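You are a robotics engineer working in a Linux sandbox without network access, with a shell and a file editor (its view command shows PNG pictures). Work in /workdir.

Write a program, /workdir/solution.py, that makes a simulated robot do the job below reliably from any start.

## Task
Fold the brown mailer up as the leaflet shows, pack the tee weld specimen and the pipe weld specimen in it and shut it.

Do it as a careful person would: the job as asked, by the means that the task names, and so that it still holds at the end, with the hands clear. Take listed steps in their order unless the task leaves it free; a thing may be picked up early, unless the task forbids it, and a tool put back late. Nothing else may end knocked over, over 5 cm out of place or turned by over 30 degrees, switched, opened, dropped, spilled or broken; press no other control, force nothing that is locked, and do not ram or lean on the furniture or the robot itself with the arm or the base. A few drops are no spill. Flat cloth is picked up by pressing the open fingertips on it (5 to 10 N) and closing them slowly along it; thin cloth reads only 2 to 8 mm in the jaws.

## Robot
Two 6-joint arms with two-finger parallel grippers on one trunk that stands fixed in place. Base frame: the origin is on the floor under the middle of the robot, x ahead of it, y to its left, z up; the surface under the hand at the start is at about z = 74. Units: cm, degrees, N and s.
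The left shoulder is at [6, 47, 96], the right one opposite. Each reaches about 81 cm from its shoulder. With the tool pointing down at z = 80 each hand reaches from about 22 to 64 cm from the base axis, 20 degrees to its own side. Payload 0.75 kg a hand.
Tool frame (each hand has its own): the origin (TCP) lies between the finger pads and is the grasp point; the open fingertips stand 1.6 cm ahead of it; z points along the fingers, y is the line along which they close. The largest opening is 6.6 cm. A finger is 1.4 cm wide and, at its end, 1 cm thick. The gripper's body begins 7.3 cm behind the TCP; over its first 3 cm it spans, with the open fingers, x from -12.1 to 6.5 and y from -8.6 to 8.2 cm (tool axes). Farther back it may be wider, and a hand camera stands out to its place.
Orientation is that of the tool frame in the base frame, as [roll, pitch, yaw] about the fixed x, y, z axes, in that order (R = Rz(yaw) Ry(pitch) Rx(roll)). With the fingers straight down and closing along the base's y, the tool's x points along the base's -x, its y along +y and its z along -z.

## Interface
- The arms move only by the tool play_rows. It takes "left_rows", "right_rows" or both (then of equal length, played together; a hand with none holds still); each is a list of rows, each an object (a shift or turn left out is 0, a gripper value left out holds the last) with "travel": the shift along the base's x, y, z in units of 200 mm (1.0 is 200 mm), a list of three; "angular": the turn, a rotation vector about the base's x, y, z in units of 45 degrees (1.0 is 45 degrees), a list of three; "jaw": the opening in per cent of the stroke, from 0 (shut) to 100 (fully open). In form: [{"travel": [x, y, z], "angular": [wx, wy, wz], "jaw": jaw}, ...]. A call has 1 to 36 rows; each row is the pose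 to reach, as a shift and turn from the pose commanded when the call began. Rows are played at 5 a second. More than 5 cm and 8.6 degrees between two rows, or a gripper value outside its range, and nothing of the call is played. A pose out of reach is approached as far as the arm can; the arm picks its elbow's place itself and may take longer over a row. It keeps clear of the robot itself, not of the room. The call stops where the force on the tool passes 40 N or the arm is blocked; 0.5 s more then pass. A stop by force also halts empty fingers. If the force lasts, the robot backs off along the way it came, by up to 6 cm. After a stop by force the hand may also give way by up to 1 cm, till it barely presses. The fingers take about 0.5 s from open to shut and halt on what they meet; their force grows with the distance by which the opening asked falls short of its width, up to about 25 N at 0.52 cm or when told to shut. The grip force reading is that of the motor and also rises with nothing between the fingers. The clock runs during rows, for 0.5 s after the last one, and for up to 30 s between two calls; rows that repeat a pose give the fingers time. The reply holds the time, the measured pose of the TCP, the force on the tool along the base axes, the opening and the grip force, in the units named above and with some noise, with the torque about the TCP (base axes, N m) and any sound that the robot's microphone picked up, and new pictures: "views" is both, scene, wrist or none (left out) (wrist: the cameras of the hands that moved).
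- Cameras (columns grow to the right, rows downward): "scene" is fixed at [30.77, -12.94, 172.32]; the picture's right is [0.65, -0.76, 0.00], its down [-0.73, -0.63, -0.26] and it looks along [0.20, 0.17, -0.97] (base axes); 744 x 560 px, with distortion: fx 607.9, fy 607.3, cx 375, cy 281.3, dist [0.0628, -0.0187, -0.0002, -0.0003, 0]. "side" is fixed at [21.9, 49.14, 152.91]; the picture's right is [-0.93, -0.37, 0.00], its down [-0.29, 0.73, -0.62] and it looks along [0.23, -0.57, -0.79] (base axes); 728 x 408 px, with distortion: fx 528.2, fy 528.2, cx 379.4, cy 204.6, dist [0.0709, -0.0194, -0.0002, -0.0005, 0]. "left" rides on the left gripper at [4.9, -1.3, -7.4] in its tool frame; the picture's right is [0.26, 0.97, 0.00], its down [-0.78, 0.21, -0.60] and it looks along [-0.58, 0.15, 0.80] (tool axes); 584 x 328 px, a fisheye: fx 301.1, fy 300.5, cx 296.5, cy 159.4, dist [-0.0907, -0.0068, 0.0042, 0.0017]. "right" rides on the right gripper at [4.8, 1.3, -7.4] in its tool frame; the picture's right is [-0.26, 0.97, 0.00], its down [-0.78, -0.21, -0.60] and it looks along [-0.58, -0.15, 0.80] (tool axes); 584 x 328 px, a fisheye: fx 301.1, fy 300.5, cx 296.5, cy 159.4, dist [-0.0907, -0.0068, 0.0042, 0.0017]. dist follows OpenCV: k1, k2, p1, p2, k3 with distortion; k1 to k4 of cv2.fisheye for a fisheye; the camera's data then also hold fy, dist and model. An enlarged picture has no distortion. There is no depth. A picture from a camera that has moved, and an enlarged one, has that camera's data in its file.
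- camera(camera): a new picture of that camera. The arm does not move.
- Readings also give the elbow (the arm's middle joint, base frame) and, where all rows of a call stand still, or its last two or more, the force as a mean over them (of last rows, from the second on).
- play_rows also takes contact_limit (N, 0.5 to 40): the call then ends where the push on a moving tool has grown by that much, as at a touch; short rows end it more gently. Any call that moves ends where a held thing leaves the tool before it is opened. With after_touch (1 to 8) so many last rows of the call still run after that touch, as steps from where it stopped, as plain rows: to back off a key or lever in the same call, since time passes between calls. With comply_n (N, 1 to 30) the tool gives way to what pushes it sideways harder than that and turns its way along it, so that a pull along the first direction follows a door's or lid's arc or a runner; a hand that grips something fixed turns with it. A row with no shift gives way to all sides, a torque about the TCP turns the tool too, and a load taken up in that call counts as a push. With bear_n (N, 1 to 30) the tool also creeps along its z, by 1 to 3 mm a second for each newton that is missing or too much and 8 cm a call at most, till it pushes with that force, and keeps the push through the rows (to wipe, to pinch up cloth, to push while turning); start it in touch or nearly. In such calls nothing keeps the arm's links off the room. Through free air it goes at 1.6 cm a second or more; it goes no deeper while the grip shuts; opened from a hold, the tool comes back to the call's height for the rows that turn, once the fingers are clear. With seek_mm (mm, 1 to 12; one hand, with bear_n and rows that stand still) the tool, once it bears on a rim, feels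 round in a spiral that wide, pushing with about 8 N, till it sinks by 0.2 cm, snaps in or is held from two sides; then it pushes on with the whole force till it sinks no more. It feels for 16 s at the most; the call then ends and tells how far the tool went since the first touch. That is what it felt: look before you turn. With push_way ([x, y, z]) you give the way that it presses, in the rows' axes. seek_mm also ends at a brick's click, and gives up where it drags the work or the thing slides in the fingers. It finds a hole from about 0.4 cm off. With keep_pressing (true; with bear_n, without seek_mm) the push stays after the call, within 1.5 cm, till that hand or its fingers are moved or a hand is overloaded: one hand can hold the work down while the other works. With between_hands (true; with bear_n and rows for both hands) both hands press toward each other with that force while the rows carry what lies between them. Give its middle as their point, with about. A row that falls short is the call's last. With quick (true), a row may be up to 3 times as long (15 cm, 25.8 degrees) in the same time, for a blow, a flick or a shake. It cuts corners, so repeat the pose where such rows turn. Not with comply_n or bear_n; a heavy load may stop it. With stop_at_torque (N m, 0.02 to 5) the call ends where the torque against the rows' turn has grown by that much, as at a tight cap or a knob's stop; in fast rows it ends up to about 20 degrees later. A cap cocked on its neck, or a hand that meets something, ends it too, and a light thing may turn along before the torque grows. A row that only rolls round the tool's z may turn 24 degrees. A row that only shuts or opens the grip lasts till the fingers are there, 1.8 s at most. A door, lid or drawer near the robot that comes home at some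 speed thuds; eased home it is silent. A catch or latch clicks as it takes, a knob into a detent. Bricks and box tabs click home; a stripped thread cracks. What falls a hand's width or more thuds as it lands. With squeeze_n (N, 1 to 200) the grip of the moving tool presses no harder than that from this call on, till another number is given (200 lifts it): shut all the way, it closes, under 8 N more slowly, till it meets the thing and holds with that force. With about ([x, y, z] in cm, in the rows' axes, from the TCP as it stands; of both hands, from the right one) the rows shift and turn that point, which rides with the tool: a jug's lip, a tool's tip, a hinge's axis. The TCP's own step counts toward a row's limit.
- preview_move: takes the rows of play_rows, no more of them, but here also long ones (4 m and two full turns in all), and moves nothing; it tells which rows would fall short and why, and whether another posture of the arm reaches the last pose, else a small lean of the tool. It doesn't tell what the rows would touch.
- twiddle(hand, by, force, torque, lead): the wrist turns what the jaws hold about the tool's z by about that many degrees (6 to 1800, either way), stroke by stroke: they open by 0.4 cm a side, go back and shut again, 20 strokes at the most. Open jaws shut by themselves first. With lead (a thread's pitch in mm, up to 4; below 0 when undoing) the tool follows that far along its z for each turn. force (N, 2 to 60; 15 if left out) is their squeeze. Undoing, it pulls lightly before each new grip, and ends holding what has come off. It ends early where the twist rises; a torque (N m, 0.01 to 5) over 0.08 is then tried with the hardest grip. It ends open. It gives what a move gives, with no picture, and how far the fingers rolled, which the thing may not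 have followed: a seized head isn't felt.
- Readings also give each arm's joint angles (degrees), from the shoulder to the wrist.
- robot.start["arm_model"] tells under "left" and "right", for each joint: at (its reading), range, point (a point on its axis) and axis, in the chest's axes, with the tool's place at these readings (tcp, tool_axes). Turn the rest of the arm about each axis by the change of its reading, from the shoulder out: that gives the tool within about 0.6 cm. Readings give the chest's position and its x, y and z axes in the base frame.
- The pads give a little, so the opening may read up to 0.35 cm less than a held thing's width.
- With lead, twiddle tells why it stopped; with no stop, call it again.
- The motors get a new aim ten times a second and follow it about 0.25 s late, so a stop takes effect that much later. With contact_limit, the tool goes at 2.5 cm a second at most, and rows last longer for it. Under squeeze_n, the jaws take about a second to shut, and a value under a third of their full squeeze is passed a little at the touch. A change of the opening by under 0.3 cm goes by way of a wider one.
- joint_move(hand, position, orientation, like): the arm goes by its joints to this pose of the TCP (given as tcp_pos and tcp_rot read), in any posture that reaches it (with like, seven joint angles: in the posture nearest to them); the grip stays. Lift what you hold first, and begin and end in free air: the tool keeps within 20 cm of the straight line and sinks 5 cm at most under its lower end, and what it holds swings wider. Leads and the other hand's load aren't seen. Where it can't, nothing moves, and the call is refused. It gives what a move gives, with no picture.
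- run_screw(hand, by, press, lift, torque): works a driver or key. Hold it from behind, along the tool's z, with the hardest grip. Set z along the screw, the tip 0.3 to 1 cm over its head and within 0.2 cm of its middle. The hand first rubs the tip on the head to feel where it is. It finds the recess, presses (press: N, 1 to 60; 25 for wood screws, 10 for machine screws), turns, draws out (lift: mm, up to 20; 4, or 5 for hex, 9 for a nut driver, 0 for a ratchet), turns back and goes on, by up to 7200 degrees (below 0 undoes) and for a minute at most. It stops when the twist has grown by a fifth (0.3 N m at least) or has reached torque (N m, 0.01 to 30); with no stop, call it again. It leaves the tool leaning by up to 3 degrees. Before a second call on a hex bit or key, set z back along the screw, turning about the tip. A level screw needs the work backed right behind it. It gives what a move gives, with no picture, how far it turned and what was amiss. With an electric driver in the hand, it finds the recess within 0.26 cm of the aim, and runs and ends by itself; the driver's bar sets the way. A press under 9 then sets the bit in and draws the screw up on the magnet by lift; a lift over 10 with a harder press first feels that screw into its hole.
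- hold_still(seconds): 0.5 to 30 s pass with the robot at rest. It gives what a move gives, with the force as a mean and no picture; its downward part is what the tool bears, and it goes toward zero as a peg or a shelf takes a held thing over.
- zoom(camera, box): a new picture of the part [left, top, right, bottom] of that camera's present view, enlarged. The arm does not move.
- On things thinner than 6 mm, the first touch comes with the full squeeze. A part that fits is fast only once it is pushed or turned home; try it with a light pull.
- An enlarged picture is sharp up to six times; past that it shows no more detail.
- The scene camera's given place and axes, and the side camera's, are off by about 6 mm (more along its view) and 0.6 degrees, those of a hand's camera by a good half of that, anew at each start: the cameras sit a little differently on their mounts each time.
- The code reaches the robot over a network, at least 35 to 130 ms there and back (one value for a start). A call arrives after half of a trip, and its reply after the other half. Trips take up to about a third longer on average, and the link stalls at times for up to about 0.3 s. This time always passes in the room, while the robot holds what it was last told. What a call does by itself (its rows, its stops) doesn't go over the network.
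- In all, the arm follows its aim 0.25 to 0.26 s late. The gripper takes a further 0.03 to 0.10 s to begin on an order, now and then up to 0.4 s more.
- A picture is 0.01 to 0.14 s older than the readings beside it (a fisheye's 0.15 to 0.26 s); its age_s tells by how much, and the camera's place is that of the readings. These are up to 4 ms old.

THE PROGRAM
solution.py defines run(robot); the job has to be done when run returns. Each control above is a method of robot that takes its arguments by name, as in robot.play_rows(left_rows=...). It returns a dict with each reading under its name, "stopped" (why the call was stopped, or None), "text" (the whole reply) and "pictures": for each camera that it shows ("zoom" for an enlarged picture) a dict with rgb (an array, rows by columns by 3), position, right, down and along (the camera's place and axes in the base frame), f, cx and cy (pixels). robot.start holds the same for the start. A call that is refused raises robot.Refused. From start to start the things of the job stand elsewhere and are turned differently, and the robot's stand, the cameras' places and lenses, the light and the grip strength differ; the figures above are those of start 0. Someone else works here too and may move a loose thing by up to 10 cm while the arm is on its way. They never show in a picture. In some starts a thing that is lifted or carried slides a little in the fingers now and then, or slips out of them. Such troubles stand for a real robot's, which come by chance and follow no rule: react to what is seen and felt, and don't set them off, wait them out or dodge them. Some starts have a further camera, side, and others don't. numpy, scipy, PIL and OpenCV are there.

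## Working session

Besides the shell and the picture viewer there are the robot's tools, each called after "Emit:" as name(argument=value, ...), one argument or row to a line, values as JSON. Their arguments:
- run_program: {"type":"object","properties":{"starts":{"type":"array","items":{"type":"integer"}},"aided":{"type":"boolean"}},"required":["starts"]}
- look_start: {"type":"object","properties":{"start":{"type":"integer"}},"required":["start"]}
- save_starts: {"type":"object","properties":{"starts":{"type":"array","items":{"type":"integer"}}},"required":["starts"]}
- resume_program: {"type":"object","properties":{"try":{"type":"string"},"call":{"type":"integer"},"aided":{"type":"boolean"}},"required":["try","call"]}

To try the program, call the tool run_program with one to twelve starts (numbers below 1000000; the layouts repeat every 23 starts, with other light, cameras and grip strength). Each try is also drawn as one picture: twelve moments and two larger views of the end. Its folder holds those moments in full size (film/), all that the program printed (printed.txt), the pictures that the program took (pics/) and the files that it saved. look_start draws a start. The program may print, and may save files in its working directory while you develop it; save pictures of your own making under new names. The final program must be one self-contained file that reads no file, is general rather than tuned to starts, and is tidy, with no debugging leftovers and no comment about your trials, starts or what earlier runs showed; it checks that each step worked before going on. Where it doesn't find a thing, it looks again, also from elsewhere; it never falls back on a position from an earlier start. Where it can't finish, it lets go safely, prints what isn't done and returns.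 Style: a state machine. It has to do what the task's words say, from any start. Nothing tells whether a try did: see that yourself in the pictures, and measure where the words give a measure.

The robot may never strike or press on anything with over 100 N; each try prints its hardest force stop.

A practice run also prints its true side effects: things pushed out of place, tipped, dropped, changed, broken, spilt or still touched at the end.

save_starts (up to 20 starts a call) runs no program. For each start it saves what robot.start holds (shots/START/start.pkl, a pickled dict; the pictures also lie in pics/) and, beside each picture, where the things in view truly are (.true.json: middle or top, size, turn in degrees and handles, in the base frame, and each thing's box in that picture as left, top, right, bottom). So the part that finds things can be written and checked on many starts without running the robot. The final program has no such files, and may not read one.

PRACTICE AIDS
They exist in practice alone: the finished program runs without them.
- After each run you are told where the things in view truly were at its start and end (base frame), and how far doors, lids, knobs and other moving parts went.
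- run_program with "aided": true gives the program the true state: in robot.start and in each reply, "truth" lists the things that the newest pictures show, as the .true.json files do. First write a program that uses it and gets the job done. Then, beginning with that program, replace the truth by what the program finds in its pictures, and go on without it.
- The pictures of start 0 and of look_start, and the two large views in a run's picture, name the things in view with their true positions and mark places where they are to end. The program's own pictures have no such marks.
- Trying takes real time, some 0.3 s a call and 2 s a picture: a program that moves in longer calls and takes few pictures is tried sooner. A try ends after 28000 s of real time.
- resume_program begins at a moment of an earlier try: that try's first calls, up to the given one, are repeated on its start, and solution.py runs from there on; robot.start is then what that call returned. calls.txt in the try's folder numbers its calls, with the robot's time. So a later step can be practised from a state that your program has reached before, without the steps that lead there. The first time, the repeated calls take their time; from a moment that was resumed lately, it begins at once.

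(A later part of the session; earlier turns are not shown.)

```bash
cd /workdir && cat dev/mk2.py && cat dev/over.py
```

```text
"""mk2.py [final] [true] [stop=STATE] [resume=RUNDIR:CALL] -> solution.py"""
import sys,glob,base64,zlib,ast,os
os.chdir('/workdir'); o=dict((a.split('=',1)+[1])[:2] for a in sys.argv[1:])
s=''.join(open(f'src/{p}.py').read() for p in 'geo arm see cali room fit items hands folds pack states'.split())
if 'final' not in o:
    res=''
    if 'resume' in o:
        r,n=o['resume'].split(':'); d=sorted(glob.glob(f'runs/{r}'))[0]; res=base64.b64encode(zlib.compress(open(f'{d}/state{int(n):03d}.pkl','rb').read())).decode()
    s+=f'\n\nRESUME={res!r}\nSTOP={o.get("stop","")!r}\nSYNC={o.get("sync","")!r}\nHACK={o.get("hack","")!r}\n'+open('dev/over.py').read()
ast.parse(s); open('solution.py','w').write(s)


import pickle, traceback, sys, time, base64, zlib
np.set_printoptions(precision=2, suppress=True, linewidth=190)
LOG = open('log.txt', 'w')
def log(*a):
    LOG.write(' '.join(str(x) for x in a).replace('np.float64', '') + '\n'); LOG.flush()
SHORT = {'front wall': 'front', 'back wall': 'back', 'lid': 'lid', 'tuck flap': 'tuck'}
for _n, _s in (('right', 'R'), ('left', 'L')):
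    SHORT.update({_n + ' front ear': 'fear' + _s, _n + ' back ear': 'bear' + _s, _n + ' lid wing': 'wing' + _s,
                  _n + ' outer wall': 'outer' + _s, _n + ' wall top': 'top' + _s, _n + ' inner wall': 'inner' + _s})
def truth(reply):
    out = {}
    for t in reply.get('truth', []):
        n = t['name'].replace('brown mailer', '').strip()
        if t['name'] == 'brown mailer': out['box'] = (*t['centre'], t['yaw'], t['tilt'])
        elif n in SHORT and 'now' in t: out[SHORT[n]] = t['now']
        elif 'specimen' in n: out[n.split()[0]] = (*t['centre'], t['yaw'], t['tilt'])
    return out
LATEST = {}; TAG = ['']; MOCKED = lambda: 'MOCK' in globals()
SKIP = {'lead_tuck', 'play', 'follow', 'move', 'go', 'f', 'take', 'wait', 'sweep', 'travel', 'rise', '<dictcomp>', '<listcomp>', '<lambda>'}
def caller():
    f = sys._getframe(2); via = ''
    while f.f_code.co_name in SKIP:
        via = f.f_code.co_name if f.f_code.co_name in ('wait', 'sweep', 'travel', 'rise') else via
        f = f.f_back
    return f.f_code.co_name + ('.' + via if via else '')
class Spy:
    def __init__(self, robot): self.r = robot; self.n = 0; self.start = robot.start; self.Refused = robot.Refused; self.shown = {}; self.pending = None; LATEST.update(truth(robot.start))
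    def __getattr__(self, k):
        def f(**a):
            try: out = getattr(self.r, k)(**a)
            except self.Refused as e:
                log('!! refused', k, str(e)[:200]); raise
            self.n += 1; LATEST.update(truth(out)); self.clock = out.get('clock', 0)
            if out.get('stopped') or 'out of reach' in out.get('text', ''): log('!! #%d' % self.n, str(out.get('stopped'))[:90], [l[:90] for l in out['text'].split('\n') if 'reach' in l])
            if 'force on the tool' in str(out.get('stopped')): log('   TEXT', ' / '.join(l for l in out['text'].split('\n') if 'stopped' in l or 'force' in l or 'torque' in l)[:900])
            for l in out.get('text', '').split('\n'):
                if not MOCKED() and any(w in l.lower() for w in ('click', 'thud', 'heard')): log('   sound #%d' % self.n, l[:100])
            return out
        return f
    def changes(self):
        o = ''
        for k, v in LATEST.items():
            old = self.shown.get(k)
            if isinstance(v, tuple):
                if old is None or np.abs((vec(*v) - old) * (5, 5, 5, 0.7, 0.7)).max() > 1.2: o += ' %s(%.1f %.1f %.1f %.0f %.0f)' % (k, *v); self.shown[k] = v
            elif abs(v - (old or 0)) > 1.5: o += ' %s=%.0f' % (k, v); self.shown[k] = v
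        return o
class Stop(Exception): pass
class DevJob(Job):
    gauge = None
    def note(self, arms):
        name = caller()
        if not self.box or name == 'settle': return
        o = '%s #%d t%.0f ' % (name, self.robot.n, self.reply['clock'])
        for arm in arms:
            F = np.linalg.norm(self.reply.get(arm.name + '_ft_force', 0))
            o += '%s%s e%s g%.1f %s' % (arm.name[0], self.box.local(arm.pose()[0]).round(1), (arm.error() @ self.box.R).round(1), arm.gap, 'F%.0f ' % F if F > 18 else '')
        for arm in self.arms.values():
            F = vec(*self.reply.get(arm.name + '_ft_force', (0, 0, 0)))
            if arm not in arms and np.linalg.norm(F) > 16: o += '(%s F%s e%s) ' % (arm.name[0], (F @ self.box.R).round(0), (arm.error() @ self.box.R).round(1))
        log(' ', re.sub(r' +', ' ', o).replace('[ ', '[').replace(' ]', ']') + '|' + self.robot.changes())
    def play(self, steps, **k):
        if MOCKED() and self.box: MOCK.boxes[MOCK.n + 1] = copy.deepcopy(self.box)
        try: return super().play(steps, **k)
        finally: self.note(steps)
    def to_gauge(self, t):
        g = self.gauge; p = g[0] @ vec(*t[:3]) + g[1]
        return p[0], p[1], t[3] + g[2]
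    def calibrate(self):
        super().calibrate()
        if 'box' in LATEST:
            t = LATEST['box']; d = self.box.yaw - t[3]; D = rot(Z, d)
            self.gauge = (D, self.box.origin - D @ vec(t[0], t[1], 74), d)
        log('cal', [a.offset.round(1) for a in self.arms.values()], self.box.origin, round(self.box.yaw, 1), LATEST.get('box'))
    def survey(self):
        super().survey()
        if MOCKED(): self.table = Table(colours(View(self.robot.start['pictures']['scene'])), self.box); self.table.bare = table_grid(1.0, (28, 60), (-50, 50)).reshape(-1, 3); self.table.barred = []; self.table.flat.y = self.table.work.y = -6 if self.box.yaw < -150 else 0
        log('table flat', self.table.flat.origin, 'leaflet', len(self.table.leaflet), self.table.leaflet[:, 0].min(initial=99), 'in way', self.in_the_way())
    def grip_for(self, item):
        out = super().grip_for(item); log('   grip', item.name, out[0].name, 'tilt', out[3], 'width', out[4])
        if MOCKED(): MOCK.width = out[4]
        return out
    def check_grip(self, *a):
        if not MOCKED(): super().check_grip(*a)
    def keep(self, kind, views, **more):
        def lean(v): return {k: x for k, x in v.__dict__.items() if k not in ('light', 'brown')}
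        t = {k: self.to_gauge(v) + (v[2], v[4]) if isinstance(v, tuple) and self.gauge else v for k, v in LATEST.items()}
        pickle.dump(dict(views=[lean(v) for v in views], truth=t, box=self.box and self.box.__dict__, **more), open('%s%03d.pkl' % (kind, self.robot.n), 'wb'))
    def look(self, loose=(), others=()):
        if MOCKED(): MOCK.box = copy.deepcopy(self.box)
        global see_box
        real, rec = see_box, []
        def spy(views, guesses, loose, firm):
            out = (copy.deepcopy(guesses[0]), 1.0) if MOCKED() else real(views, guesses, loose, firm); rec.append(round(float(out[1]), 2))
            if len(rec) % 2 and not MOCKED(): self.keep('look', views, guesses=[g.__dict__ for g in guesses], loose=loose, firm=firm)
            return out
        see_box = spy
        try: super().look(loose, others)
        finally: see_box = real
        b = self.box; o = 'LOOK #%d q%s (%.1f %.1f %.0f) ' % (self.robot.n, rec, b.x, b.y, b.yaw) + ' '.join('%s=%.0f' % (k, b.angles[k]) for k in loose)
        if self.gauge and not MOCKED():
            t = self.to_gauge(LATEST['box']); e = vec(b.x - t[0], b.y - t[1], wrap(b.yaw - t[2]))
            o += ' | err' + (' %s' % e if np.abs(e * (1, 1, 0.2)).max() > 0.25 else '') + ''.join(' %s%+.0f' % (k, b.angles[k] - LATEST.get(k, 0)) for k in CREASES[1:] if abs(b.angles[k] - LATEST.get(k, 0)) > (12 if k[:3] in ('top', 'inn') else 4.5))
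        log(o)
    def hand_view(self, arm):
        v = super().hand_view(arm)
        if not MOCKED(): self.keep('hand', [v], caller=caller(), items={k: i.__dict__ for k, i in self.items.items()})
        return v
    def find_items(self, names):
        if MOCKED():
            for n in names: self.items.setdefault(n, Item(n, *self.to_gauge(LATEST[n])))
            return
        super().find_items(names); log('ITEMS #%d' % self.robot.n, *[self.item_error(self.items[n]) for n in names])
    def close_look(self, arm, item):
        if MOCKED(): return item
        seen = super().close_look(arm, item); log('CLOSE #%d' % self.robot.n, self.item_error(seen) if seen else 'err(9 9 9) none'); return seen
    def look_inside(self, arm):
        tip = arm.aim[0]
        if MOCKED():
            self.travel({arm: (self.at(1, 0, -2, 10), self.box.R @ tool(270, LEAN, 90), OPEN)}); n = TAG[0].split()[2]; self.items[n] = Item(n, *tip[:2]); return [n]
        out = super().look_inside(arm); log('INSIDE #%d' % self.robot.n, *[self.item_error(self.items[n]) for n in out])
        if self.gauge:
            for n in SPECIMENS:
                t = Item(n, *self.to_gauge(LATEST[n]))
                if self.on_floor(t) and n not in out: log('!! missed inside', n)
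        return out
    def item_error(self, i):
        t = self.to_gauge(LATEST[i.name]) if self.gauge else (i.x, i.y, i.yaw)
        return '%s(%.1f %.1f %.0f) m%.2f err(%.1f %.1f %.0f)' % (i.name, i.x, i.y, i.yaw, i.merit, i.x - t[0], i.y - t[1], wrap(i.yaw - t[2]) if i.name == 'tee' else 0)
    def attempt(self, state):
        if STOP and state.name.startswith(STOP): raise Stop()
        TAG[0] = state.name; self.save(state.name)
        log('>>', state.name, '#%d t%.0f' % (self.robot.n, self.reply['clock']))
        def act():
            try: state.act()
            except (Trouble, self.robot.Refused) as e:
                log('!! trouble:', str(e)[:100], '@', [f.name for f in traceback.extract_tb(sys.exc_info()[2]) if f.name not in SKIP][1:]); raise
        super().attempt(state._replace(act=act))
        if state.reached and not state.reached(): log('!! not reached:', state.name)
    def lead_tuck(self, stages):
        if self.__dict__.get('weak') and stages[-1][0] > 60 and self.tries['shutting the lid'] < 3:
            stages = [(a, min(b, 98), max(c, 0.2), d) for a, b, c, d in stages]
        super().lead_tuck(stages)
    def save(self, name):
        def pack(v):
            if isinstance(v, (View, Box, Arm, Item, Table)): return ('OBJ', type(v).__name__, {k: pack(x) for k, x in v.__dict__.items() if k not in ('rgb', 'light', 'brown')})
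            return {k: pack(x) for k, x in v.items()} if type(v) is dict else v
        d = {k: pack(v) for k, v in self.__dict__.items() if k not in ('robot', 'reply', 'left', 'right', 'moved')}
        pickle.dump((self.robot.n, name, d), open('state%03d.pkl' % self.robot.n, 'wb'))
    def states(self):
        states = super().states()
        if self.__dict__.get('begin'):
            i = [s.name for s in states].index(self.begin)
            states = [s._replace(reached=lambda: True) if k < min(i, len(states) - 3) and i > 8 else s for k, s in enumerate(states)]
        return states
def unpack(v):
    if isinstance(v, tuple) and len(v) == 3 and isinstance(v[0], str) and v[0] == 'OBJ':
        o = object.__new__(globals()[v[1]]); o.__dict__ = unpack(v[2]); return o
    return {k: unpack(x) for k, x in v.items()} if type(v) is dict else v

def run(robot):
    robot = Spy(robot)
    try:
        if RESUME:
            robot.n, name, d = pickle.loads(zlib.decompress(base64.b64decode(RESUME)))
            job = DevJob.__new__(DevJob); job.__dict__.update(unpack(d)); job.robot = robot; job.reply = dict(clock=0)
            job.left, job.right = job.arms['left'], job.arms['right']; job.begin = name if name != 'sliding' else job.to_do[0]
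            if job.table: job.table.__dict__.setdefault('middle', Box(35.5, 0, SQUARE))
            if MOCKED():
                for h, a in job.arms.items(): a.offset = a.offset * 0; a.aim_q = a.solve(*a.aim); MOCK.q[h] = a.aim_q; MOCK.cmd[h] = a.order = a.aim; MOCK.jaw[h] = a.jaw
                MOCK.n = robot.n
            job.__dict__.setdefault('moved', []); job.__dict__.setdefault('troubled', False); job.__dict__.setdefault('clicked', set()); job.firm.add('floor')
            exec(HACK)
            if SYNC:
                job.take(robot.start); job.withdraw() if [job.recover(a) for a in job.arms.values()] else 0; job.look(SYNC.split(','))
        else:
            job = DevJob(robot)
        job.work(); robot.hold_still(seconds=30); robot.camera(camera='scene'); log('== DONE t%.0f' % job.reply['clock'], {k: LATEST.get(k) for k in ('lid', 'tuck', 'front', 'back')})
    except Stop:
        log('== stop t%.0f' % job.reply['clock'])
    except (Trouble, robot.Refused) as e:
        log('== GAVE UP', e, job.to_do[0]); job.withdraw()
    except Exception:
        log('== CRASH', traceback.format_exc()[-900:])
```

```bash
cd /workdir && python3 dev/mk2.py && OMP_NUM_THREADS=1 timeout 500 python3 dev/mock.py 14 14 2>&1 | tail -5; python3 dev/mk2.py
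```

```text
calls 433 pictures 76 time 891
```

Emit:
run_program(
  starts=[312,313,314,315,316,317,318,319,320,321,322,323],
  aided=true,
)

```text
start 312: the program ran to its end; ended at 1138 s after 530 calls; force stops 0; side effects: none; picture: runs/086_start312/film.png
truly, at the start (base frame, cm): brown mailer middle [28.5, -14.4, 74.1], turned -96.0 degrees; tee weld specimen middle [36.3, -38.5, 74.8], turned -56.0 degrees; brown mailer inside top [28.9, -14.4, 74.3], turned -96.0 degrees; pipe weld specimen middle [54.8, 16.4, 74.8], turned 127.0 degrees; brown mailer left inner wall middle [30.4, 4.3, 74.1], turned to -0.0 degrees (shut 90.0, open 0.0); brown mailer left wall top middle [30.1, 1.1, 74.1], turned to -0.0 degrees (shut 90.0, open 0.0); brown mailer left back ear middle [37.6, -4.0, 74.1], turned to 0.0 degrees (shut 90.0, open 0.0); brown mailer left outer wall middle [29.7, -2.2, 74.1], turned to -0.0 degrees (shut 90.0, open 0.0); brown mailer left lid wing middle [45.5, -5.7, 74.1], turned to 0.0 degrees (shut 90.0, open 0.0); brown mailer right inner wall middle [26.7, -33.1, 74.1], turned to -0.0 degrees (shut 90.0, open 0.0); brown mailer left front ear middle [21.7, -2.4, 74.1], turned to -0.0 degrees (shut 90.0, open 0.0); brown mailer right back ear middle [35.3, -26.4, 74.1], turned to 0.0 degrees (shut 90.0, open 0.0); brown mailer right wall top middle [27.0, -29.9, 74.1], turned to -0.0 degrees (shut 90.0, open 0.0); brown mailer right lid wing middle [43.5, -26.3, 74.1], turned to 0.0 degrees (shut 90.0, open 0.0); brown mailer back wall middle [36.6, -15.2, 74.1], turned to -0.0 degrees (shut 90.0, open 0.0); monitor power key middle [44.2, -74.4, 102.2], slid to -0.0 (shut 0.0, open 0.2)
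truly, at the end (base frame, cm): brown mailer middle [37.1, 0.1, 74.1], turned -91.0 degrees; tee weld specimen middle [36.9, -3.2, 75.1], turned 89.0 degrees; brown mailer inside top [37.5, 0.1, 74.3], turned -91.0 degrees; pipe weld specimen middle [36.5, 3.5, 75.1], turned 111.0 degrees; brown mailer left wall top middle [37.2, 9.1, 80.1], turned to 83.6 degrees (shut 90.0, open 0.0); brown mailer right wall top middle [37.0, -8.9, 80.1], turned to 84.0 degrees (shut 90.0, open 0.0); brown mailer left front ear middle [34.3, 9.1, 77.0], turned to 89.4 degrees (shut 90.0, open 0.0); brown mailer left outer wall middle [37.2, 9.5, 77.1], turned to 89.6 degrees (shut 90.0, open 0.0); brown mailer left inner wall middle [37.2, 8.7, 77.3], turned to 95.7 degrees (shut 90.0, open 0.0); brown mailer left lid wing middle [37.3, 8.1, 77.7], turned to 95.8 degrees (shut 90.0, open 0.0); brown mailer left back ear middle [40.0, 9.1, 76.9], turned to 89.5 degrees (shut 90.0, open 0.0); brown mailer right front ear middle [34.1, -8.9, 77.0], turned to 89.4 degrees (shut 90.0, open 0.0); brown mailer right outer wall middle [37.0, -9.2, 77.1], turned to 89.6 degrees (shut 90.0, open 0.0); brown mailer right lid wing middle [37.2, -8.1, 77.7], turned to 89.0 degrees (shut 90.0, open 0.0); brown mailer right inner wall middle [37.0, -8.5, 77.3], turned to 95.2 degrees (shut 90.0, open 0.0); brown mailer right back ear middle [39.9, -8.9, 76.9], turned to 89.5 degrees (shut 90.0, open 0.0)
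truly, parts that move: brown mailer left inner wall turns from 90 (shut) to 0 (open) degrees: -0 at the start, -0 to 110.3 on the way, 95.7 at the end; brown mailer left wall top turns from 90 (shut) to 0 (open) degrees: -0 at the start, -0.7 to 99 on the way, 83.6 at the end; brown mailer left back ear turns from 90 (shut) to 0 (open) degrees: 0 at the start, -27.9 to 146.8 on the way, 89.5 at the end; brown mailer left outer wall turns from 90 (shut) to 0 (open) degrees: -0 at the start, -0 to 90.4 on the way, 89.6 at the end; brown mailer left lid wing turns from 90 (shut) to 0 (open) degrees: 0 at the start, 0 to 162 on the way, 95.8 at the end; brown mailer right inner wall turns from 90 (shut) to 0 (open) degrees: -0 at the start, -0 to 111.6 on the way, 95.2 at the end; brown mailer left front ear turns from 90 (shut) to 0 (open) degrees: -0 at the start, -47.4 to 150.7 on the way, 89.4 at the end; brown mailer right back ear turns from 90 (shut) to 0 (open) degrees: 0 at the start, -27.9 to 144.7 on the way, 89.5 at the end

start 313: the program ran to its end; ended at 1173 s after 531 calls; force stops 0; side effects: none; picture: runs/086_start313/film.png
truly, at the start (base frame, cm): brown mailer middle [36.5, -0.2, 74.1], turned -88.0 degrees; tee weld specimen middle [54.1, -17.2, 74.8], turned -37.0 degrees; brown mailer inside top [36.9, -0.2, 74.3], turned -88.0 degrees; pipe weld specimen middle [53.1, 17.1, 74.8], turned 166.0 degrees; brown mailer left front ear middle [28.1, 10.8, 74.1], turned to -0.0 degrees (shut 90.0, open 0.0); brown mailer left wall top middle [35.9, 15.4, 74.1], turned to -0.0 degrees (shut 90.0, open 0.0); brown mailer left outer wall middle [36.0, 12.1, 74.1], turned to -0.0 degrees (shut 90.0, open 0.0); brown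 mailer left inner wall middle [35.8, 18.6, 74.1], turned to -0.0 degrees (shut 90.0, open 0.0); brown mailer right front ear middle [29.0, -11.7, 74.1], turned to -0.0 degrees (shut 90.0, open 0.0); brown mailer right outer wall middle [37.0, -12.5, 74.1], turned to -0.0 degrees (shut 90.0, open 0.0); brown mailer right wall top middle [37.1, -15.7, 74.1], turned to -0.0 degrees (shut 90.0, open 0.0); brown mailer right inner wall middle [37.3, -18.9, 74.1], turned to -0.0 degrees (shut 90.0, open 0.0); brown mailer left back ear middle [44.0, 11.4, 74.1], turned to 0.0 degrees (shut 90.0, open 0.0); brown mailer right back ear middle [44.9, -11.1, 74.1], turned to 0.0 degrees (shut 90.0, open 0.0); brown mailer front wall middle [28.5, -0.5, 74.1], turned to -0.0 degrees (shut 90.0, open 0.0); brown mailer back wall middle [44.6, 0.2, 74.1], turned to -0.0 degrees (shut 90.0, open 0.0)
truly, at the end (base frame, cm): brown mailer middle [35.5, 1.2, 74.1], turned -88.0 degrees; tee weld specimen middle [34.7, -2.3, 75.1], turned -88.0 degrees; brown mailer inside top [35.9, 1.3, 74.3], turned -88.0 degrees; pipe weld specimen middle [34.4, 4.4, 75.1], turned 153.0 degrees; brown mailer left wall top middle [35.1, 10.3, 80.1], turned to 84.1 degrees (shut 90.0, open 0.0); brown mailer right wall top middle [35.9, -7.8, 80.1], turned to 84.2 degrees (shut 90.0, open 0.0); brown mailer left front ear middle [32.2, 10.1, 77.0], turned to 89.4 degrees (shut 90.0, open 0.0); brown mailer left outer wall middle [35.1, 10.6, 77.1], turned to 89.6 degrees (shut 90.0, open 0.0); brown mailer left lid wing middle [35.3, 9.5, 77.7], turned to 89.0 degrees (shut 90.0, open 0.0); brown mailer left inner wall middle [35.1, 9.9, 77.3], turned to 95.1 degrees (shut 90.0, open 0.0);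 brown mailer right front ear middle [33.0, -7.9, 77.0], turned to 89.4 degrees (shut 90.0, open 0.0); brown mailer right outer wall middle [35.9, -8.1, 77.1], turned to 89.6 degrees (shut 90.0, open 0.0); brown mailer left back ear middle [38.0, 10.4, 76.9], turned to 89.5 degrees (shut 90.0, open 0.0); brown mailer right inner wall middle [35.9, -7.4, 77.3], turned to 95.1 degrees (shut 90.0, open 0.0); brown mailer right lid wing middle [36.0, -6.7, 77.7], turned to 96.3 degrees (shut 90.0, open 0.0); brown mailer right back ear middle [38.7, -7.6, 76.9], turned to 89.5 degrees (shut 90.0, open 0.0)
truly, parts that move: brown mailer left front ear turns from 90 (shut) to 0 (open) degrees: -0 at the start, -47.5 to 151 on the way, 89.4 at the end; brown mailer left wall top turns from 90 (shut) to 0 (open) degrees: -0 at the start, -0.8 to 99.2 on the way, 84.1 at the end; brown mailer left outer wall turns from 90 (shut) to 0 (open) degrees: -0 at the start, -0.1 to 90.4 on the way, 89.6 at the end; brown mailer left inner wall turns from 90 (shut) to 0 (open) degrees: -0 at the start, -0 to 110.2 on the way, 95.1 at the end; brown mailer right front ear turns from 90 (shut) to 0 (open) degrees: -0 at the start, -47.5 to 152.8 on the way, 89.4 at the end; brown mailer right outer wall turns from 90 (shut) to 0 (open) degrees: -0 at the start, -0.1 to 90.4 on the way, 89.6 at the end; brown mailer right wall top turns from 90 (shut) to 0 (open) degrees: -0 at the start, -0 to 99.2 on the way, 84.2 at the end; brown mailer right inner wall turns from 90 (shut) to 0 (open) degrees: -0 at the start, -0 to 110.3 on the way, 95.1 at the end

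start 314: the program ran to its end; ended at 1082 s after 476 calls; force stops 0; side effects: none; picture: runs/086_start314/film.png
truly, at the start (base frame, cm): brown mailer middle [29.4, -0.1, 74.1], turned -125.0 degrees; tee weld specimen middle [32.2, -30.2, 74.8], turned 70.0 degrees; brown mailer inside top [29.7, -0.4, 74.3], turned -125.0 degrees; pipe weld specimen middle [53.8, 36.4, 74.8], turned -165.0 degrees; brown mailer left front ear middle [29.3, 13.6, 74.1], turned to -0.0 degrees (shut 90.0, open 0.0); brown mailer left outer wall middle [36.4, 10.0, 74.1], turned to -0.0 degrees (shut 90.0, open 0.0); brown mailer left wall top middle [38.3, 12.7, 74.1], turned to -0.0 degrees (shut 90.0, open 0.0); brown mailer right outer wall middle [22.3, -10.2, 74.1], turned to -0.0 degrees (shut 90.0, open 0.0); brown mailer left inner wall middle [40.1, 15.3, 74.1], turned to -0.0 degrees (shut 90.0, open 0.0); brown mailer right back ear middle [29.5, -13.9, 74.1], turned to 0.0 degrees (shut 90.0, open 0.0); brown mailer right wall top middle [20.5, -12.9, 74.1], turned to -0.0 degrees (shut 90.0, open 0.0); brown mailer back wall middle [36.0, -4.8, 74.1], turned to -0.0 degrees (shut 90.0, open 0.0); brown mailer right front ear middle [16.4, -4.8, 74.1], turned to -0.0 degrees (shut 90.0, open 0.0); brown mailer right inner wall middle [18.6, -15.5, 74.1], turned to -0.0 degrees (shut 90.0, open 0.0); brown mailer left back ear middle [42.3, 4.6, 74.1], turned to 0.0 degrees (shut 90.0, open 0.0); brown mailer front wall middle [22.7, 4.5, 74.1], turned to 0.0 degrees (shut 90.0, open 0.0)
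truly, at the end (base frame, cm): brown mailer middle [37.2, 0.1, 74.1], turned -91.0 degrees; tee weld specimen middle [36.0, -3.4, 75.1], turned -90.0 degrees; brown mailer inside top [37.6, 0.1, 74.3], turned -91.0 degrees; pipe weld specimen middle [36.4, 3.4, 75.1], turned 164.0 degrees; brown mailer left wall top middle [37.4, 9.1, 80.1], turned to 82.9 degrees (shut 90.0, open 0.0); brown mailer right wall top middle [37.1, -9.0, 80.1], turned to 81.8 degrees (shut 90.0, open 0.0); brown mailer left front ear middle [34.4, 9.1, 77.0], turned to 89.4 degrees (shut 90.0, open 0.0); brown mailer left outer wall middle [37.4, 9.4, 77.1], turned to 89.6 degrees (shut 90.0, open 0.0); brown mailer left inner wall middle [37.3, 8.7, 77.3], turned to 96.4 degrees (shut 90.0, open 0.0); brown mailer left lid wing middle [37.5, 8.1, 77.7], turned to 94.3 degrees (shut 90.0, open 0.0); brown mailer right front ear middle [34.1, -8.9, 77.0], turned to 89.4 degrees (shut 90.0, open 0.0); brown mailer right outer wall middle [37.1, -9.3, 77.1], turned to 89.6 degrees (shut 90.0, open 0.0); brown mailer right inner wall middle [37.1, -8.6, 77.3], turned to 97.4 degrees (shut 90.0, open 0.0); brown mailer right lid wing middle [37.2, -8.2, 77.7], turned to 89.0 degrees (shut 90.0, open 0.0); brown mailer left back ear middle [40.2, 9.0, 76.9], turned to 89.5 degrees (shut 90.0, open 0.0); brown mailer right back ear middle [39.9, -9.0, 76.9], turned to 89.5 degrees (shut 90.0, open 0.0)
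truly, parts that move: brown mailer left front ear turns from 90 (shut) to 0 (open) degrees: -0 at the start, -31.8 to 148.7 on the way, 89.4 at the end; brown mailer left outer wall turns from 90 (shut) to 0 (open) degrees: -0 at the start, -0.1 to 90.4 on the way, 89.6 at the end; brown mailer left wall top turns from 90 (shut) to 0 (open) degrees: -0 at the start, -0.8 to 98.1 on the way, 82.9 at the end; brown mailer right outer wall turns from 90 (shut) to 0 (open) degrees: -0 at the start, -0.1 to 90.4 on the way, 89.6 at the end; brown mailer left inner wall turns from 90 (shut) to 0 (open) degrees: -0 at the start, -0 to 110.1 on the way, 96.4 at the end; brown mailer right back ear turns from 90 (shut) to 0 (open) degrees: 0 at the start, -23.4 to 145.9 on the way, 89.5 at the end; brown mailer right wall top turns from 90 (shut) to 0 (open) degrees: -0 at the start, -0 to 98.2 on the way, 81.8 at the end; brown mailer back wall turns from 90 (shut) to 0 (open) degrees: -0 at the start, -0 to 146.3 on the way, 91 at the end

start 315: the program ran to its end; ended at 1072 s after 481 calls; force stops 0; side effects: none; picture: runs/086_start315/film.png
truly, at the start (base frame, cm): brown mailer middle [31.3, 6.4, 74.1], turned -100.0 degrees; tee weld specimen middle [47.8, -19.8, 74.8], turned 165.0 degrees; brown mailer inside top [31.7, 6.4, 74.3], turned -100.0 degrees; pipe weld specimen middle [54.7, 38.2, 74.8], turned 22.0 degrees; brown mailer right outer wall middle [29.1, -5.7, 74.1], turned to -0.0 degrees (shut 90.0, open 0.0); brown mailer right wall top middle [28.5, -8.9, 74.1], turned to -0.0 degrees (shut 90.0, open 0.0); brown mailer right inner wall middle [28.0, -12.1, 74.1], turned to -0.0 degrees (shut 90.0, open 0.0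); brown mailer right front ear middle [21.5, -3.2, 74.1], turned to -0.0 degrees (shut 90.0, open 0.0); brown mailer left inner wall middle [34.6, 24.9, 74.1], turned to -0.0 degrees (shut 90.0, open 0.0); brown mailer right back ear middle [37.1, -6.0, 74.1], turned to 0.0 degrees (shut 90.0, open 0.0); brown mailer left wall top middle [34.0, 21.8, 74.1], turned to -0.0 degrees (shut 90.0, open 0.0); brown mailer front wall middle [23.3, 7.8, 74.1], turned to 0.0 degrees (shut 90.0, open 0.0); brown mailer left back ear middle [41.1, 16.1, 74.1], turned to 0.0 degrees (shut 90.0, open 0.0); brown mailer back wall middle [39.3, 5.0, 74.1], turned to -0.0 degrees (shut 90.0, open 0.0); brown mailer left outer wall middle [33.4, 18.5, 74.1], turned to -0.0 degrees (shut 90.0, open 0.0); brown mailer right lid wing middle [45.3, -6.6, 74.1], turned to 0.0 degrees (shut 90.0, open 0.0)
truly, at the end (base frame, cm): brown mailer middle [37.3, -0.3, 74.1], turned -91.0 degrees; tee weld specimen middle [37.5, -3.6, 75.1], turned 88.0 degrees; brown mailer inside top [37.7, -0.3, 74.3], turned -91.0 degrees; pipe weld specimen middle [36.6, 2.9, 75.1], turned -11.0 degrees; brown mailer left wall top middle [37.6, 8.7, 80.1], turned to 84.7 degrees (shut 90.0, open 0.0); brown mailer right wall top middle [37.1, -9.4, 80.1], turned to 84.4 degrees (shut 90.0, open 0.0); brown mailer left front ear middle [34.6, 8.7, 77.0], turned to 89.4 degrees (shut 90.0, open 0.0); brown mailer left outer wall middle [37.6, 9.0, 77.1], turned to 89.5 degrees (shut 90.0, open 0.0); brown mailer left inner wall middle [37.5, 8.3, 77.2], turned to 94.6 degrees (shut 90.0, open 0.0); brown mailer left lid wing middle [37.6, 7.6, 77.7], turned to 96.6 degrees (shut 90.0, open 0.0); brown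 mailer right front ear middle [34.2, -9.3, 77.0], turned to 89.4 degrees (shut 90.0, open 0.0); brown mailer right outer wall middle [37.1, -9.7, 77.1], turned to 89.5 degrees (shut 90.0, open 0.0); brown mailer right inner wall middle [37.1, -9.0, 77.2], turned to 94.8 degrees (shut 90.0, open 0.0); brown mailer right lid wing middle [37.2, -8.3, 77.7], turned to 96.6 degrees (shut 90.0, open 0.0); brown mailer left back ear middle [40.4, 8.6, 76.9], turned to 89.5 degrees (shut 90.0, open 0.0); brown mailer right back ear middle [39.9, -9.4, 76.9], turned to 89.5 degrees (shut 90.0, open 0.0)
truly, parts that move: brown mailer right outer wall turns from 90 (shut) to 0 (open) degrees: -0 at the start, -0.1 to 90.1 on the way, 89.5 at the end; brown mailer right wall top turns from 90 (shut) to 0 (open) degrees: -0 at the start, -0 to 98.9 on the way, 84.4 at the end; brown mailer right inner wall turns from 90 (shut) to 0 (open) degrees: -0 at the start, -0 to 110.3 on the way, 94.8 at the end; brown mailer right front ear turns from 90 (shut) to 0 (open) degrees: -0 at the start, -30.5 to 153.2 on the way, 89.4 at the end; brown mailer left inner wall turns from 90 (shut) to 0 (open) degrees: -0 at the start, -0 to 102.3 on the way, 94.6 at the end; brown mailer right back ear turns from 90 (shut) to 0 (open) degrees: 0 at the start, -28 to 144.5 on the way, 89.5 at the end; brown mailer left wall top turns from 90 (shut) to 0 (open) degrees: -0 at the start, -0.9 to 98.9 on the way, 84.7 at the end; brown mailer front wall turns from 90 (shut) to 0 (open) degrees: 0 at the start, 0 to 149.1 on the way, 89.2 at the end

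start 316: the program ran to its end; ended at 1072 s after 475 calls; force stops 0; side effects: none; picture: runs/086_start316/film.png
truly, at the start (base frame, cm): brown mailer middle [32.0, 1.5, 74.1], turned -92.0 degrees; tee weld specimen middle [46.1, -19.8, 74.8], turned 7.0 degrees; brown mailer inside top [32.4, 1.4, 74.3], turned -92.0 degrees; pipe weld specimen middle [53.6, 18.7, 74.8], turned -102.0 degrees; brown mailer left outer wall middle [32.4, 13.8, 74.1], turned to -0.0 degrees (shut 90.0, open 0.0); brown mailer left wall top middle [32.5, 17.0, 74.1], turned to -0.0 degrees (shut 90.0, open 0.0); brown mailer right wall top middle [31.5, -14.1, 74.1], turned to -0.0 degrees (shut 90.0, open 0.0); brown mailer right inner wall middle [31.3, -17.3, 74.1], turned to -0.0 degrees (shut 90.0, open 0.0); brown mailer left back ear middle [40.3, 12.4, 74.1], turned to 0.0 degrees (shut 90.0, open 0.0); brown mailer right outer wall middle [31.6, -10.8, 74.1], turned to -0.0 degrees (shut 90.0, open 0.0); brown mailer left front ear middle [24.4, 13.0, 74.1], turned to -0.0 degrees (shut 90.0, open 0.0); brown mailer left inner wall middle [32.7, 20.2, 74.1], turned to -0.0 degrees (shut 90.0, open 0.0); brown mailer right back ear middle [39.6, -10.1, 74.1], turned to 0.0 degrees (shut 90.0, open 0.0); brown mailer right front ear middle [23.7, -9.5, 74.1], turned to -0.0 degrees (shut 90.0, open 0.0); brown mailer back wall middle [40.1, 1.2, 74.1], turned to -0.0 degrees (shut 90.0, open 0.0); brown mailer front wall middle [23.9, 1.7, 74.1], turned to 0.0 degrees (shut 90.0, open 0.0)
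truly, at the end (base frame, cm): brown mailer middle [37.3, 0.7, 74.1], turned -88.0 degrees; tee weld specimen middle [36.4, -2.6, 75.1], turned -87.0 degrees; brown mailer inside top [37.7, 0.7, 74.3], turned -88.0 degrees; pipe weld specimen middle [36.7, 4.0, 75.1], turned -116.0 degrees; brown mailer left wall top middle [37.0, 9.7, 80.1], turned to 82.0 degrees (shut 90.0, open 0.0); brown mailer right wall top middle [37.5, -8.3, 80.1], turned to 82.0 degrees (shut 90.0, open 0.0); brown mailer left front ear middle [34.1, 9.7, 77.0], turned to 89.4 degrees (shut 90.0, open 0.0); brown mailer left outer wall middle [37.0, 10.1, 77.1], turned to 89.6 degrees (shut 90.0, open 0.0); brown mailer left inner wall middle [37.1, 9.4, 77.3], turned to 97.2 degrees (shut 90.0, open 0.0); brown mailer left lid wing middle [37.2, 8.8, 77.7], turned to 94.0 degrees (shut 90.0, open 0.0); brown mailer right front ear middle [34.6, -8.4, 77.0], turned to 89.4 degrees (shut 90.0, open 0.0); brown mailer right outer wall middle [37.5, -8.6, 77.1], turned to 89.6 degrees (shut 90.0, open 0.0); brown mailer right inner wall middle [37.5, -7.9, 77.3], turned to 97.2 degrees (shut 90.0, open 0.0); brown mailer left back ear middle [39.9, 9.8, 76.9], turned to 89.5 degrees (shut 90.0, open 0.0); brown mailer right lid wing middle [37.6, -7.3, 77.7], turned to 95.8 degrees (shut 90.0, open 0.0); brown mailer right back ear middle [40.4, -8.2, 76.9], turned to 89.5 degrees (shut 90.0, open 0.0)
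truly, parts that move: brown mailer left outer wall turns from 90 (shut) to 0 (open) degrees: -0 at the start, -0.2 to 90.4 on the way, 89.6 at the end; brown mailer left wall top turns from 90 (shut) to 0 (open) degrees: -0 at the start, -0.8 to 99.4 on the way, 82 at the end; brown mailer right wall top turns from 90 (shut) to 0 (open) degrees: -0 at the start, -0 to 99.2 on the way, 82 at the end; brown mailer right inner wall turns from 90 (shut) to 0 (open) degrees: -0 at the start, -0 to 109.5 on the way, 97.2 at the end; brown mailer left back ear turns from 90 (shut) to 0 (open) degrees: 0 at the start, -27.8 to 147.7 on the way, 89.5 at the end; brown mailer right outer wall turns from 90 (shut) to 0 (open) degrees: -0 at the start, -0 to 90.4 on the way, 89.6 at the end; brown mailer left front ear turns from 90 (shut) to 0 (open) degrees: -0 at the start, -45.9 to 147.6 on the way, 89.4 at the end; brown mailer left inner wall turns from 90 (shut) to 0 (open) degrees: -0 at the start, -0 to 110.2 on the way, 97.2 at the end

start 317: the program ran to its end; ended at 1145 s after 534 calls; force stops 0; side effects: none; picture: runs/086_start317/film.png
truly, at the start (base frame, cm): brown mailer middle [37.6, -4.7, 74.1], turned -118.0 degrees; tee weld specimen middle [63.3, -26.2, 74.8], turned -124.0 degrees; brown mailer inside top [38.0, -4.9, 74.3], turned -118.0 degrees; pipe weld specimen middle [61.0, 14.7, 74.8], turned -105.0 degrees; brown mailer right back ear middle [39.5, -18.4, 74.1], turned to 0.0 degrees (shut 90.0, open 0.0); brown mailer right lid wing middle [47.1, -21.3, 74.1], turned to 0.0 degrees (shut 90.0, open 0.0); brown mailer right inner wall middle [28.9, -21.4, 74.1], turned to -0.0 degrees (shut 90.0, open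 0.0); brown mailer right wall top middle [30.4, -18.5, 74.1], turned to -0.0 degrees (shut 90.0, open 0.0); brown mailer right outer wall middle [31.9, -15.6, 74.1], turned to -0.0 degrees (shut 90.0, open 0.0); brown mailer lid middle [51.8, -12.2, 74.1], turned to -0.0 degrees (shut 90.0, open 0.0); brown mailer back wall middle [44.8, -8.5, 74.1], turned to -0.0 degrees (shut 90.0, open 0.0); brown mailer right front ear middle [25.4, -11.0, 74.1], turned to -0.0 degrees (shut 90.0, open 0.0); brown mailer tuck flap middle [58.6, -15.7, 74.1], turned to -0.0 degrees (shut 90.0, open 0.0); brown mailer front wall middle [30.5, -1.0, 74.1], turned to 0.0 degrees (shut 90.0, open 0.0); brown mailer left lid wing middle [56.6, -3.0, 74.1], turned to 0.0 degrees (shut 90.0, open 0.0); brown mailer left back ear middle [49.9, 1.6, 74.1], turned to 0.0 degrees (shut 90.0, open 0.0)
truly, at the end (base frame, cm): brown mailer middle [36.0, 0.6, 74.1], turned -89.0 degrees; tee weld specimen middle [35.6, -2.7, 75.1], turned -179.0 degrees; brown mailer inside top [36.4, 0.6, 74.3], turned -89.0 degrees; pipe weld specimen middle [34.5, 4.0, 75.1], turned -117.0 degrees; brown mailer left wall top middle [35.8, 9.6, 80.1], turned to 85.2 degrees (shut 90.0, open 0.0); brown mailer right wall top middle [36.1, -8.5, 80.1], turned to 82.0 degrees (shut 90.0, open 0.0); brown mailer left front ear middle [32.9, 9.5, 77.0], turned to 89.4 degrees (shut 90.0, open 0.0); brown mailer left outer wall middle [35.8, 9.9, 77.1], turned to 89.5 degrees (shut 90.0, open 0.0); brown mailer left lid wing middle [36.0, 8.8, 77.7], turned to 89.0 degrees (shut 90.0, open 0.0); brown mailer left inner wall middle [35.8, 9.2, 77.2], turned to 94.1 degrees (shut 90.0, open 0.0); brown mailer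 right front ear middle [33.1, -8.5, 77.0], turned to 89.4 degrees (shut 90.0, open 0.0); brown mailer right outer wall middle [36.1, -8.8, 77.1], turned to 89.6 degrees (shut 90.0, open 0.0); brown mailer left back ear middle [38.7, 9.6, 76.9], turned to 89.5 degrees (shut 90.0, open 0.0); brown mailer right inner wall middle [36.1, -8.1, 77.3], turned to 97.2 degrees (shut 90.0, open 0.0); brown mailer right lid wing middle [36.2, -7.5, 77.7], turned to 93.0 degrees (shut 90.0, open 0.0); brown mailer lid middle [36.0, 0.6, 79.8], turned to 91.6 degrees (shut 90.0, open 0.0)
truly, parts that move: brown mailer right back ear turns from 90 (shut) to 0 (open) degrees: 0 at the start, -22.7 to 147.2 on the way, 89.5 at the end; brown mailer right lid wing turns from 90 (shut) to 0 (open) degrees: 0 at the start, -15.2 to 157.7 on the way, 93 at the end; brown mailer right inner wall turns from 90 (shut) to 0 (open) degrees: -0 at the start, -0 to 109.9 on the way, 97.2 at the end; brown mailer right wall top turns from 90 (shut) to 0 (open) degrees: -0 at the start, -0 to 98.4 on the way, 82 at the end; brown mailer right outer wall turns from 90 (shut) to 0 (open) degrees: -0 at the start, -0.1 to 90.3 on the way, 89.6 at the end; brown mailer lid turns from 90 (shut) to 0 (open) degrees: -0 at the start, -0 to 91.6 on the way, 91.6 at the end; brown mailer back wall turns from 90 (shut) to 0 (open) degrees: -0 at the start, -0 to 146 on the way, 91 at the end; brown mailer right front ear turns from 90 (shut) to 0 (open) degrees: -0 at the start, -51 to 149 on the way, 89.4 at the end

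start 318: the program ran to its end; ended at 1188 s after 538 calls; force stops 0; side effects: none; picture: runs/086_start318/film.png
truly, at the start (base frame, cm): brown mailer middle [30.4, -4.3, 74.1], turned -79.0 degrees; tee weld specimen middle [57.7, -27.1, 74.8], turned 175.0 degrees; brown mailer inside top [30.8, -4.3, 74.3], turned -79.0 degrees; pipe weld specimen middle [58.2, 26.0, 74.8], turned 164.0 degrees; brown mailer right wall top middle [33.4, -19.6, 74.1], turned to -0.0 degrees (shut 90.0, open 0.0); brown mailer right inner wall middle [34.0, -22.8, 74.1], turned to -0.0 degrees (shut 90.0, open 0.0); brown mailer right outer wall middle [32.8, -16.4, 74.1], turned to -0.0 degrees (shut 90.0, open 0.0); brown mailer right back ear middle [40.4, -13.9, 74.1], turned to 0.0 degrees (shut 90.0, open 0.0); brown mailer right front ear middle [24.8, -16.9, 74.1], turned to -0.0 degrees (shut 90.0, open 0.0); brown mailer right lid wing middle [48.2, -11.4, 74.1], turned to 0.0 degrees (shut 90.0, open 0.0); brown mailer left back ear middle [36.1, 8.2, 74.1], turned to 0.0 degrees (shut 90.0, open 0.0); brown mailer back wall middle [38.4, -2.8, 74.1], turned to -0.0 degrees (shut 90.0, open 0.0); brown mailer left outer wall middle [28.1, 7.7, 74.1], turned to -0.0 degrees (shut 90.0, open 0.0); brown mailer left wall top middle [27.5, 11.0, 74.1], turned to -0.0 degrees (shut 90.0, open 0.0); brown mailer left inner wall middle [26.8, 14.1, 74.1], turned to -0.0 degrees (shut 90.0, open 0.0); brown mailer left lid wing middle [44.2, 8.9, 74.1], turned to 0.0 degrees (shut 90.0, open 0.0)
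truly, at the end (base frame, cm): brown mailer middle [37.1, 0.3, 74.1], turned -90.0 degrees; tee weld specimen middle [37.7, -2.6, 75.1], turned 90.0 degrees; brown mailer inside top [37.5, 0.3, 74.3], turned -90.0 degrees; pipe weld specimen middle [36.3, 3.8, 75.1], turned 151.0 degrees; brown mailer left wall top middle [37.1, 9.4, 80.1], turned to 83.2 degrees (shut 90.0, open 0.0); brown mailer right wall top middle [37.2, -8.7, 80.1], turned to 83.3 degrees (shut 90.0, open 0.0); brown mailer left front ear middle [34.2, 9.4, 77.0], turned to 89.4 degrees (shut 90.0, open 0.0); brown mailer left outer wall middle [37.1, 9.7, 77.1], turned to 89.6 degrees (shut 90.0, open 0.0); brown mailer right front ear middle [34.2, -8.7, 77.0], turned to 89.4 degrees (shut 90.0, open 0.0); brown mailer right outer wall middle [37.2, -9.0, 77.1], turned to 89.6 degrees (shut 90.0, open 0.0); brown mailer left lid wing middle [37.2, 8.6, 77.7], turned to 89.0 degrees (shut 90.0, open 0.0); brown mailer left inner wall middle [37.1, 9.0, 77.3], turned to 96.0 degrees (shut 90.0, open 0.0); brown mailer right inner wall middle [37.2, -8.3, 77.3], turned to 95.9 degrees (shut 90.0, open 0.0); brown mailer right lid wing middle [37.3, -7.6, 77.7], turned to 96.3 degrees (shut 90.0, open 0.0); brown mailer left back ear middle [39.9, 9.4, 76.9], turned to 89.5 degrees (shut 90.0, open 0.0); brown mailer right back ear middle [40.0, -8.7, 76.9], turned to 89.5 degrees (shut 90.0, open 0.0)
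truly, parts that move: brown mailer right wall top turns from 90 (shut) to 0 (open) degrees: -0 at the start, -0 to 99.2 on the way, 83.3 at the end; brown mailer right inner wall turns from 90 (shut) to 0 (open) degrees: -0 at the start, -0.1 to 111.1 on the way, 95.9 at the end; brown mailer right outer wall turns from 90 (shut) to 0 (open) degrees: -0 at the start, -0.1 to 90.4 on the way, 89.6 at the end; brown mailer right back ear turns from 90 (shut) to 0 (open) degrees: 0 at the start, -35 to 147.1 on the way, 89.5 at the end; brown mailer right front ear turns from 90 (shut) to 0 (open) degrees: -0 at the start, -27.8 to 151 on the way, 89.4 at the end; brown mailer right lid wing turns from 90 (shut) to 0 (open) degrees: 0 at the start, -15.9 to 165.5 on the way, 96.3 at the end; brown mailer left back ear turns from 90 (shut) to 0 (open) degrees: 0 at the start, -34.7 to 149.9 on the way, 89.5 at the end; brown mailer back wall turns from 90 (shut) to 0 (open) degrees: -0 at the start, -0 to 149.6 on the way, 91.1 at the end

start 319: the program ran to its end; ended at 1075 s after 481 calls; force stops 0; side effects: none; picture: runs/086_start319/film.png
truly, at the start (base frame, cm): brown mailer middle [33.4, -0.6, 74.1], turned -79.0 degrees; tee weld specimen middle [50.9, -30.0, 74.8], turned -18.0 degrees; brown mailer inside top [33.8, -0.5, 74.3], turned -79.0 degrees; pipe weld specimen middle [54.5, 23.5, 74.8], turned 116.0 degrees; brown mailer right inner wall middle [37.1, -19.0, 74.1], turned to -0.0 degrees (shut 90.0, open 0.0); brown mailer right wall top middle [36.5, -15.9, 74.1], turned to -0.0 degrees (shut 90.0, open 0.0); brown mailer right outer wall middle [35.8, -12.6, 74.1], turned to -0.0 degrees (shut 90.0, open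 0.0); brown mailer right front ear middle [27.8, -13.2, 74.1], turned to -0.0 degrees (shut 90.0, open 0.0); brown mailer right back ear middle [43.4, -10.0, 74.1], turned to 0.0 degrees (shut 90.0, open 0.0); brown mailer right lid wing middle [51.2, -7.5, 74.1], turned to 0.0 degrees (shut 90.0, open 0.0); brown mailer front wall middle [25.5, -2.2, 74.1], turned to 0.0 degrees (shut 90.0, open 0.0); brown mailer back wall middle [41.3, 1.0, 74.1], turned to -0.0 degrees (shut 90.0, open 0.0); brown mailer lid middle [49.1, 2.6, 74.1], turned to -0.0 degrees (shut 90.0, open 0.0); brown mailer tuck flap middle [56.5, 4.1, 74.1], turned to -0.0 degrees (shut 90.0, open 0.0); brown mailer left front ear middle [23.3, 8.9, 74.1], turned to -0.0 degrees (shut 90.0, open 0.0); brown mailer left outer wall middle [30.9, 11.5, 74.1], turned to -0.0 degrees (shut 90.0, open 0.0)
truly, at the end (base frame, cm): brown mailer middle [38.1, 0.5, 74.1], turned -87.0 degrees; tee weld specimen middle [37.4, -3.1, 75.1], turned -88.0 degrees; brown mailer inside top [38.5, 0.5, 74.3], turned -87.0 degrees; pipe weld specimen middle [37.1, 3.8, 75.1], turned 105.0 degrees; brown mailer left wall top middle [37.7, 9.5, 80.1], turned to 81.9 degrees (shut 90.0, open 0.0); brown mailer right wall top middle [38.6, -8.5, 80.1], turned to 84.4 degrees (shut 90.0, open 0.0); brown mailer left front ear middle [34.8, 9.4, 77.0], turned to 89.4 degrees (shut 90.0, open 0.0); brown mailer left outer wall middle [37.7, 9.8, 77.1], turned to 89.6 degrees (shut 90.0, open 0.0); brown mailer left inner wall middle [37.8, 9.1, 77.3], turned to 97.4 degrees (shut 90.0, open 0.0); brown mailer left lid wing middle [37.9, 8.5, 77.7], turned to 93.8 degrees (shut 90.0, open 0.0); brown mailer right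 front ear middle [35.6, -8.6, 77.0], turned to 89.4 degrees (shut 90.0, open 0.0); brown mailer left back ear middle [40.6, 9.6, 76.9], turned to 89.5 degrees (shut 90.0, open 0.0); brown mailer right outer wall middle [38.6, -8.9, 77.1], turned to 89.5 degrees (shut 90.0, open 0.0); brown mailer right lid wing middle [38.6, -7.7, 77.7], turned to 89.5 degrees (shut 90.0, open 0.0); brown mailer right inner wall middle [38.5, -8.1, 77.2], turned to 94.9 degrees (shut 90.0, open 0.0); brown mailer right back ear middle [41.4, -8.4, 76.9], turned to 89.5 degrees (shut 90.0, open 0.0)
truly, parts that move: brown mailer right inner wall turns from 90 (shut) to 0 (open) degrees: -0 at the start, -0 to 102.3 on the way, 94.9 at the end; brown mailer right wall top turns from 90 (shut) to 0 (open) degrees: -0 at the start, -0 to 99.2 on the way, 84.4 at the end; brown mailer right outer wall turns from 90 (shut) to 0 (open) degrees: -0 at the start, -0.1 to 90.4 on the way, 89.5 at the end; brown mailer right front ear turns from 90 (shut) to 0 (open) degrees: -0 at the start, -51 to 148.2 on the way, 89.4 at the end; brown mailer right back ear turns from 90 (shut) to 0 (open) degrees: 0 at the start, -28.6 to 147.5 on the way, 89.5 at the end; brown mailer right lid wing turns from 90 (shut) to 0 (open) degrees: 0 at the start, -16.7 to 152.1 on the way, 89.5 at the end; brown mailer front wall turns from 90 (shut) to 0 (open) degrees: 0 at the start, 0 to 154.3 on the way, 89.2 at the end; brown mailer back wall turns from 90 (shut) to 0 (open) degrees: -0 at the start, -0 to 148.4 on the way, 91.1 at the end

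start 320: the program ran to its end; ended at 1111 s after 523 calls; force stops 0; side effects: none; picture: runs/086_start320/film.png
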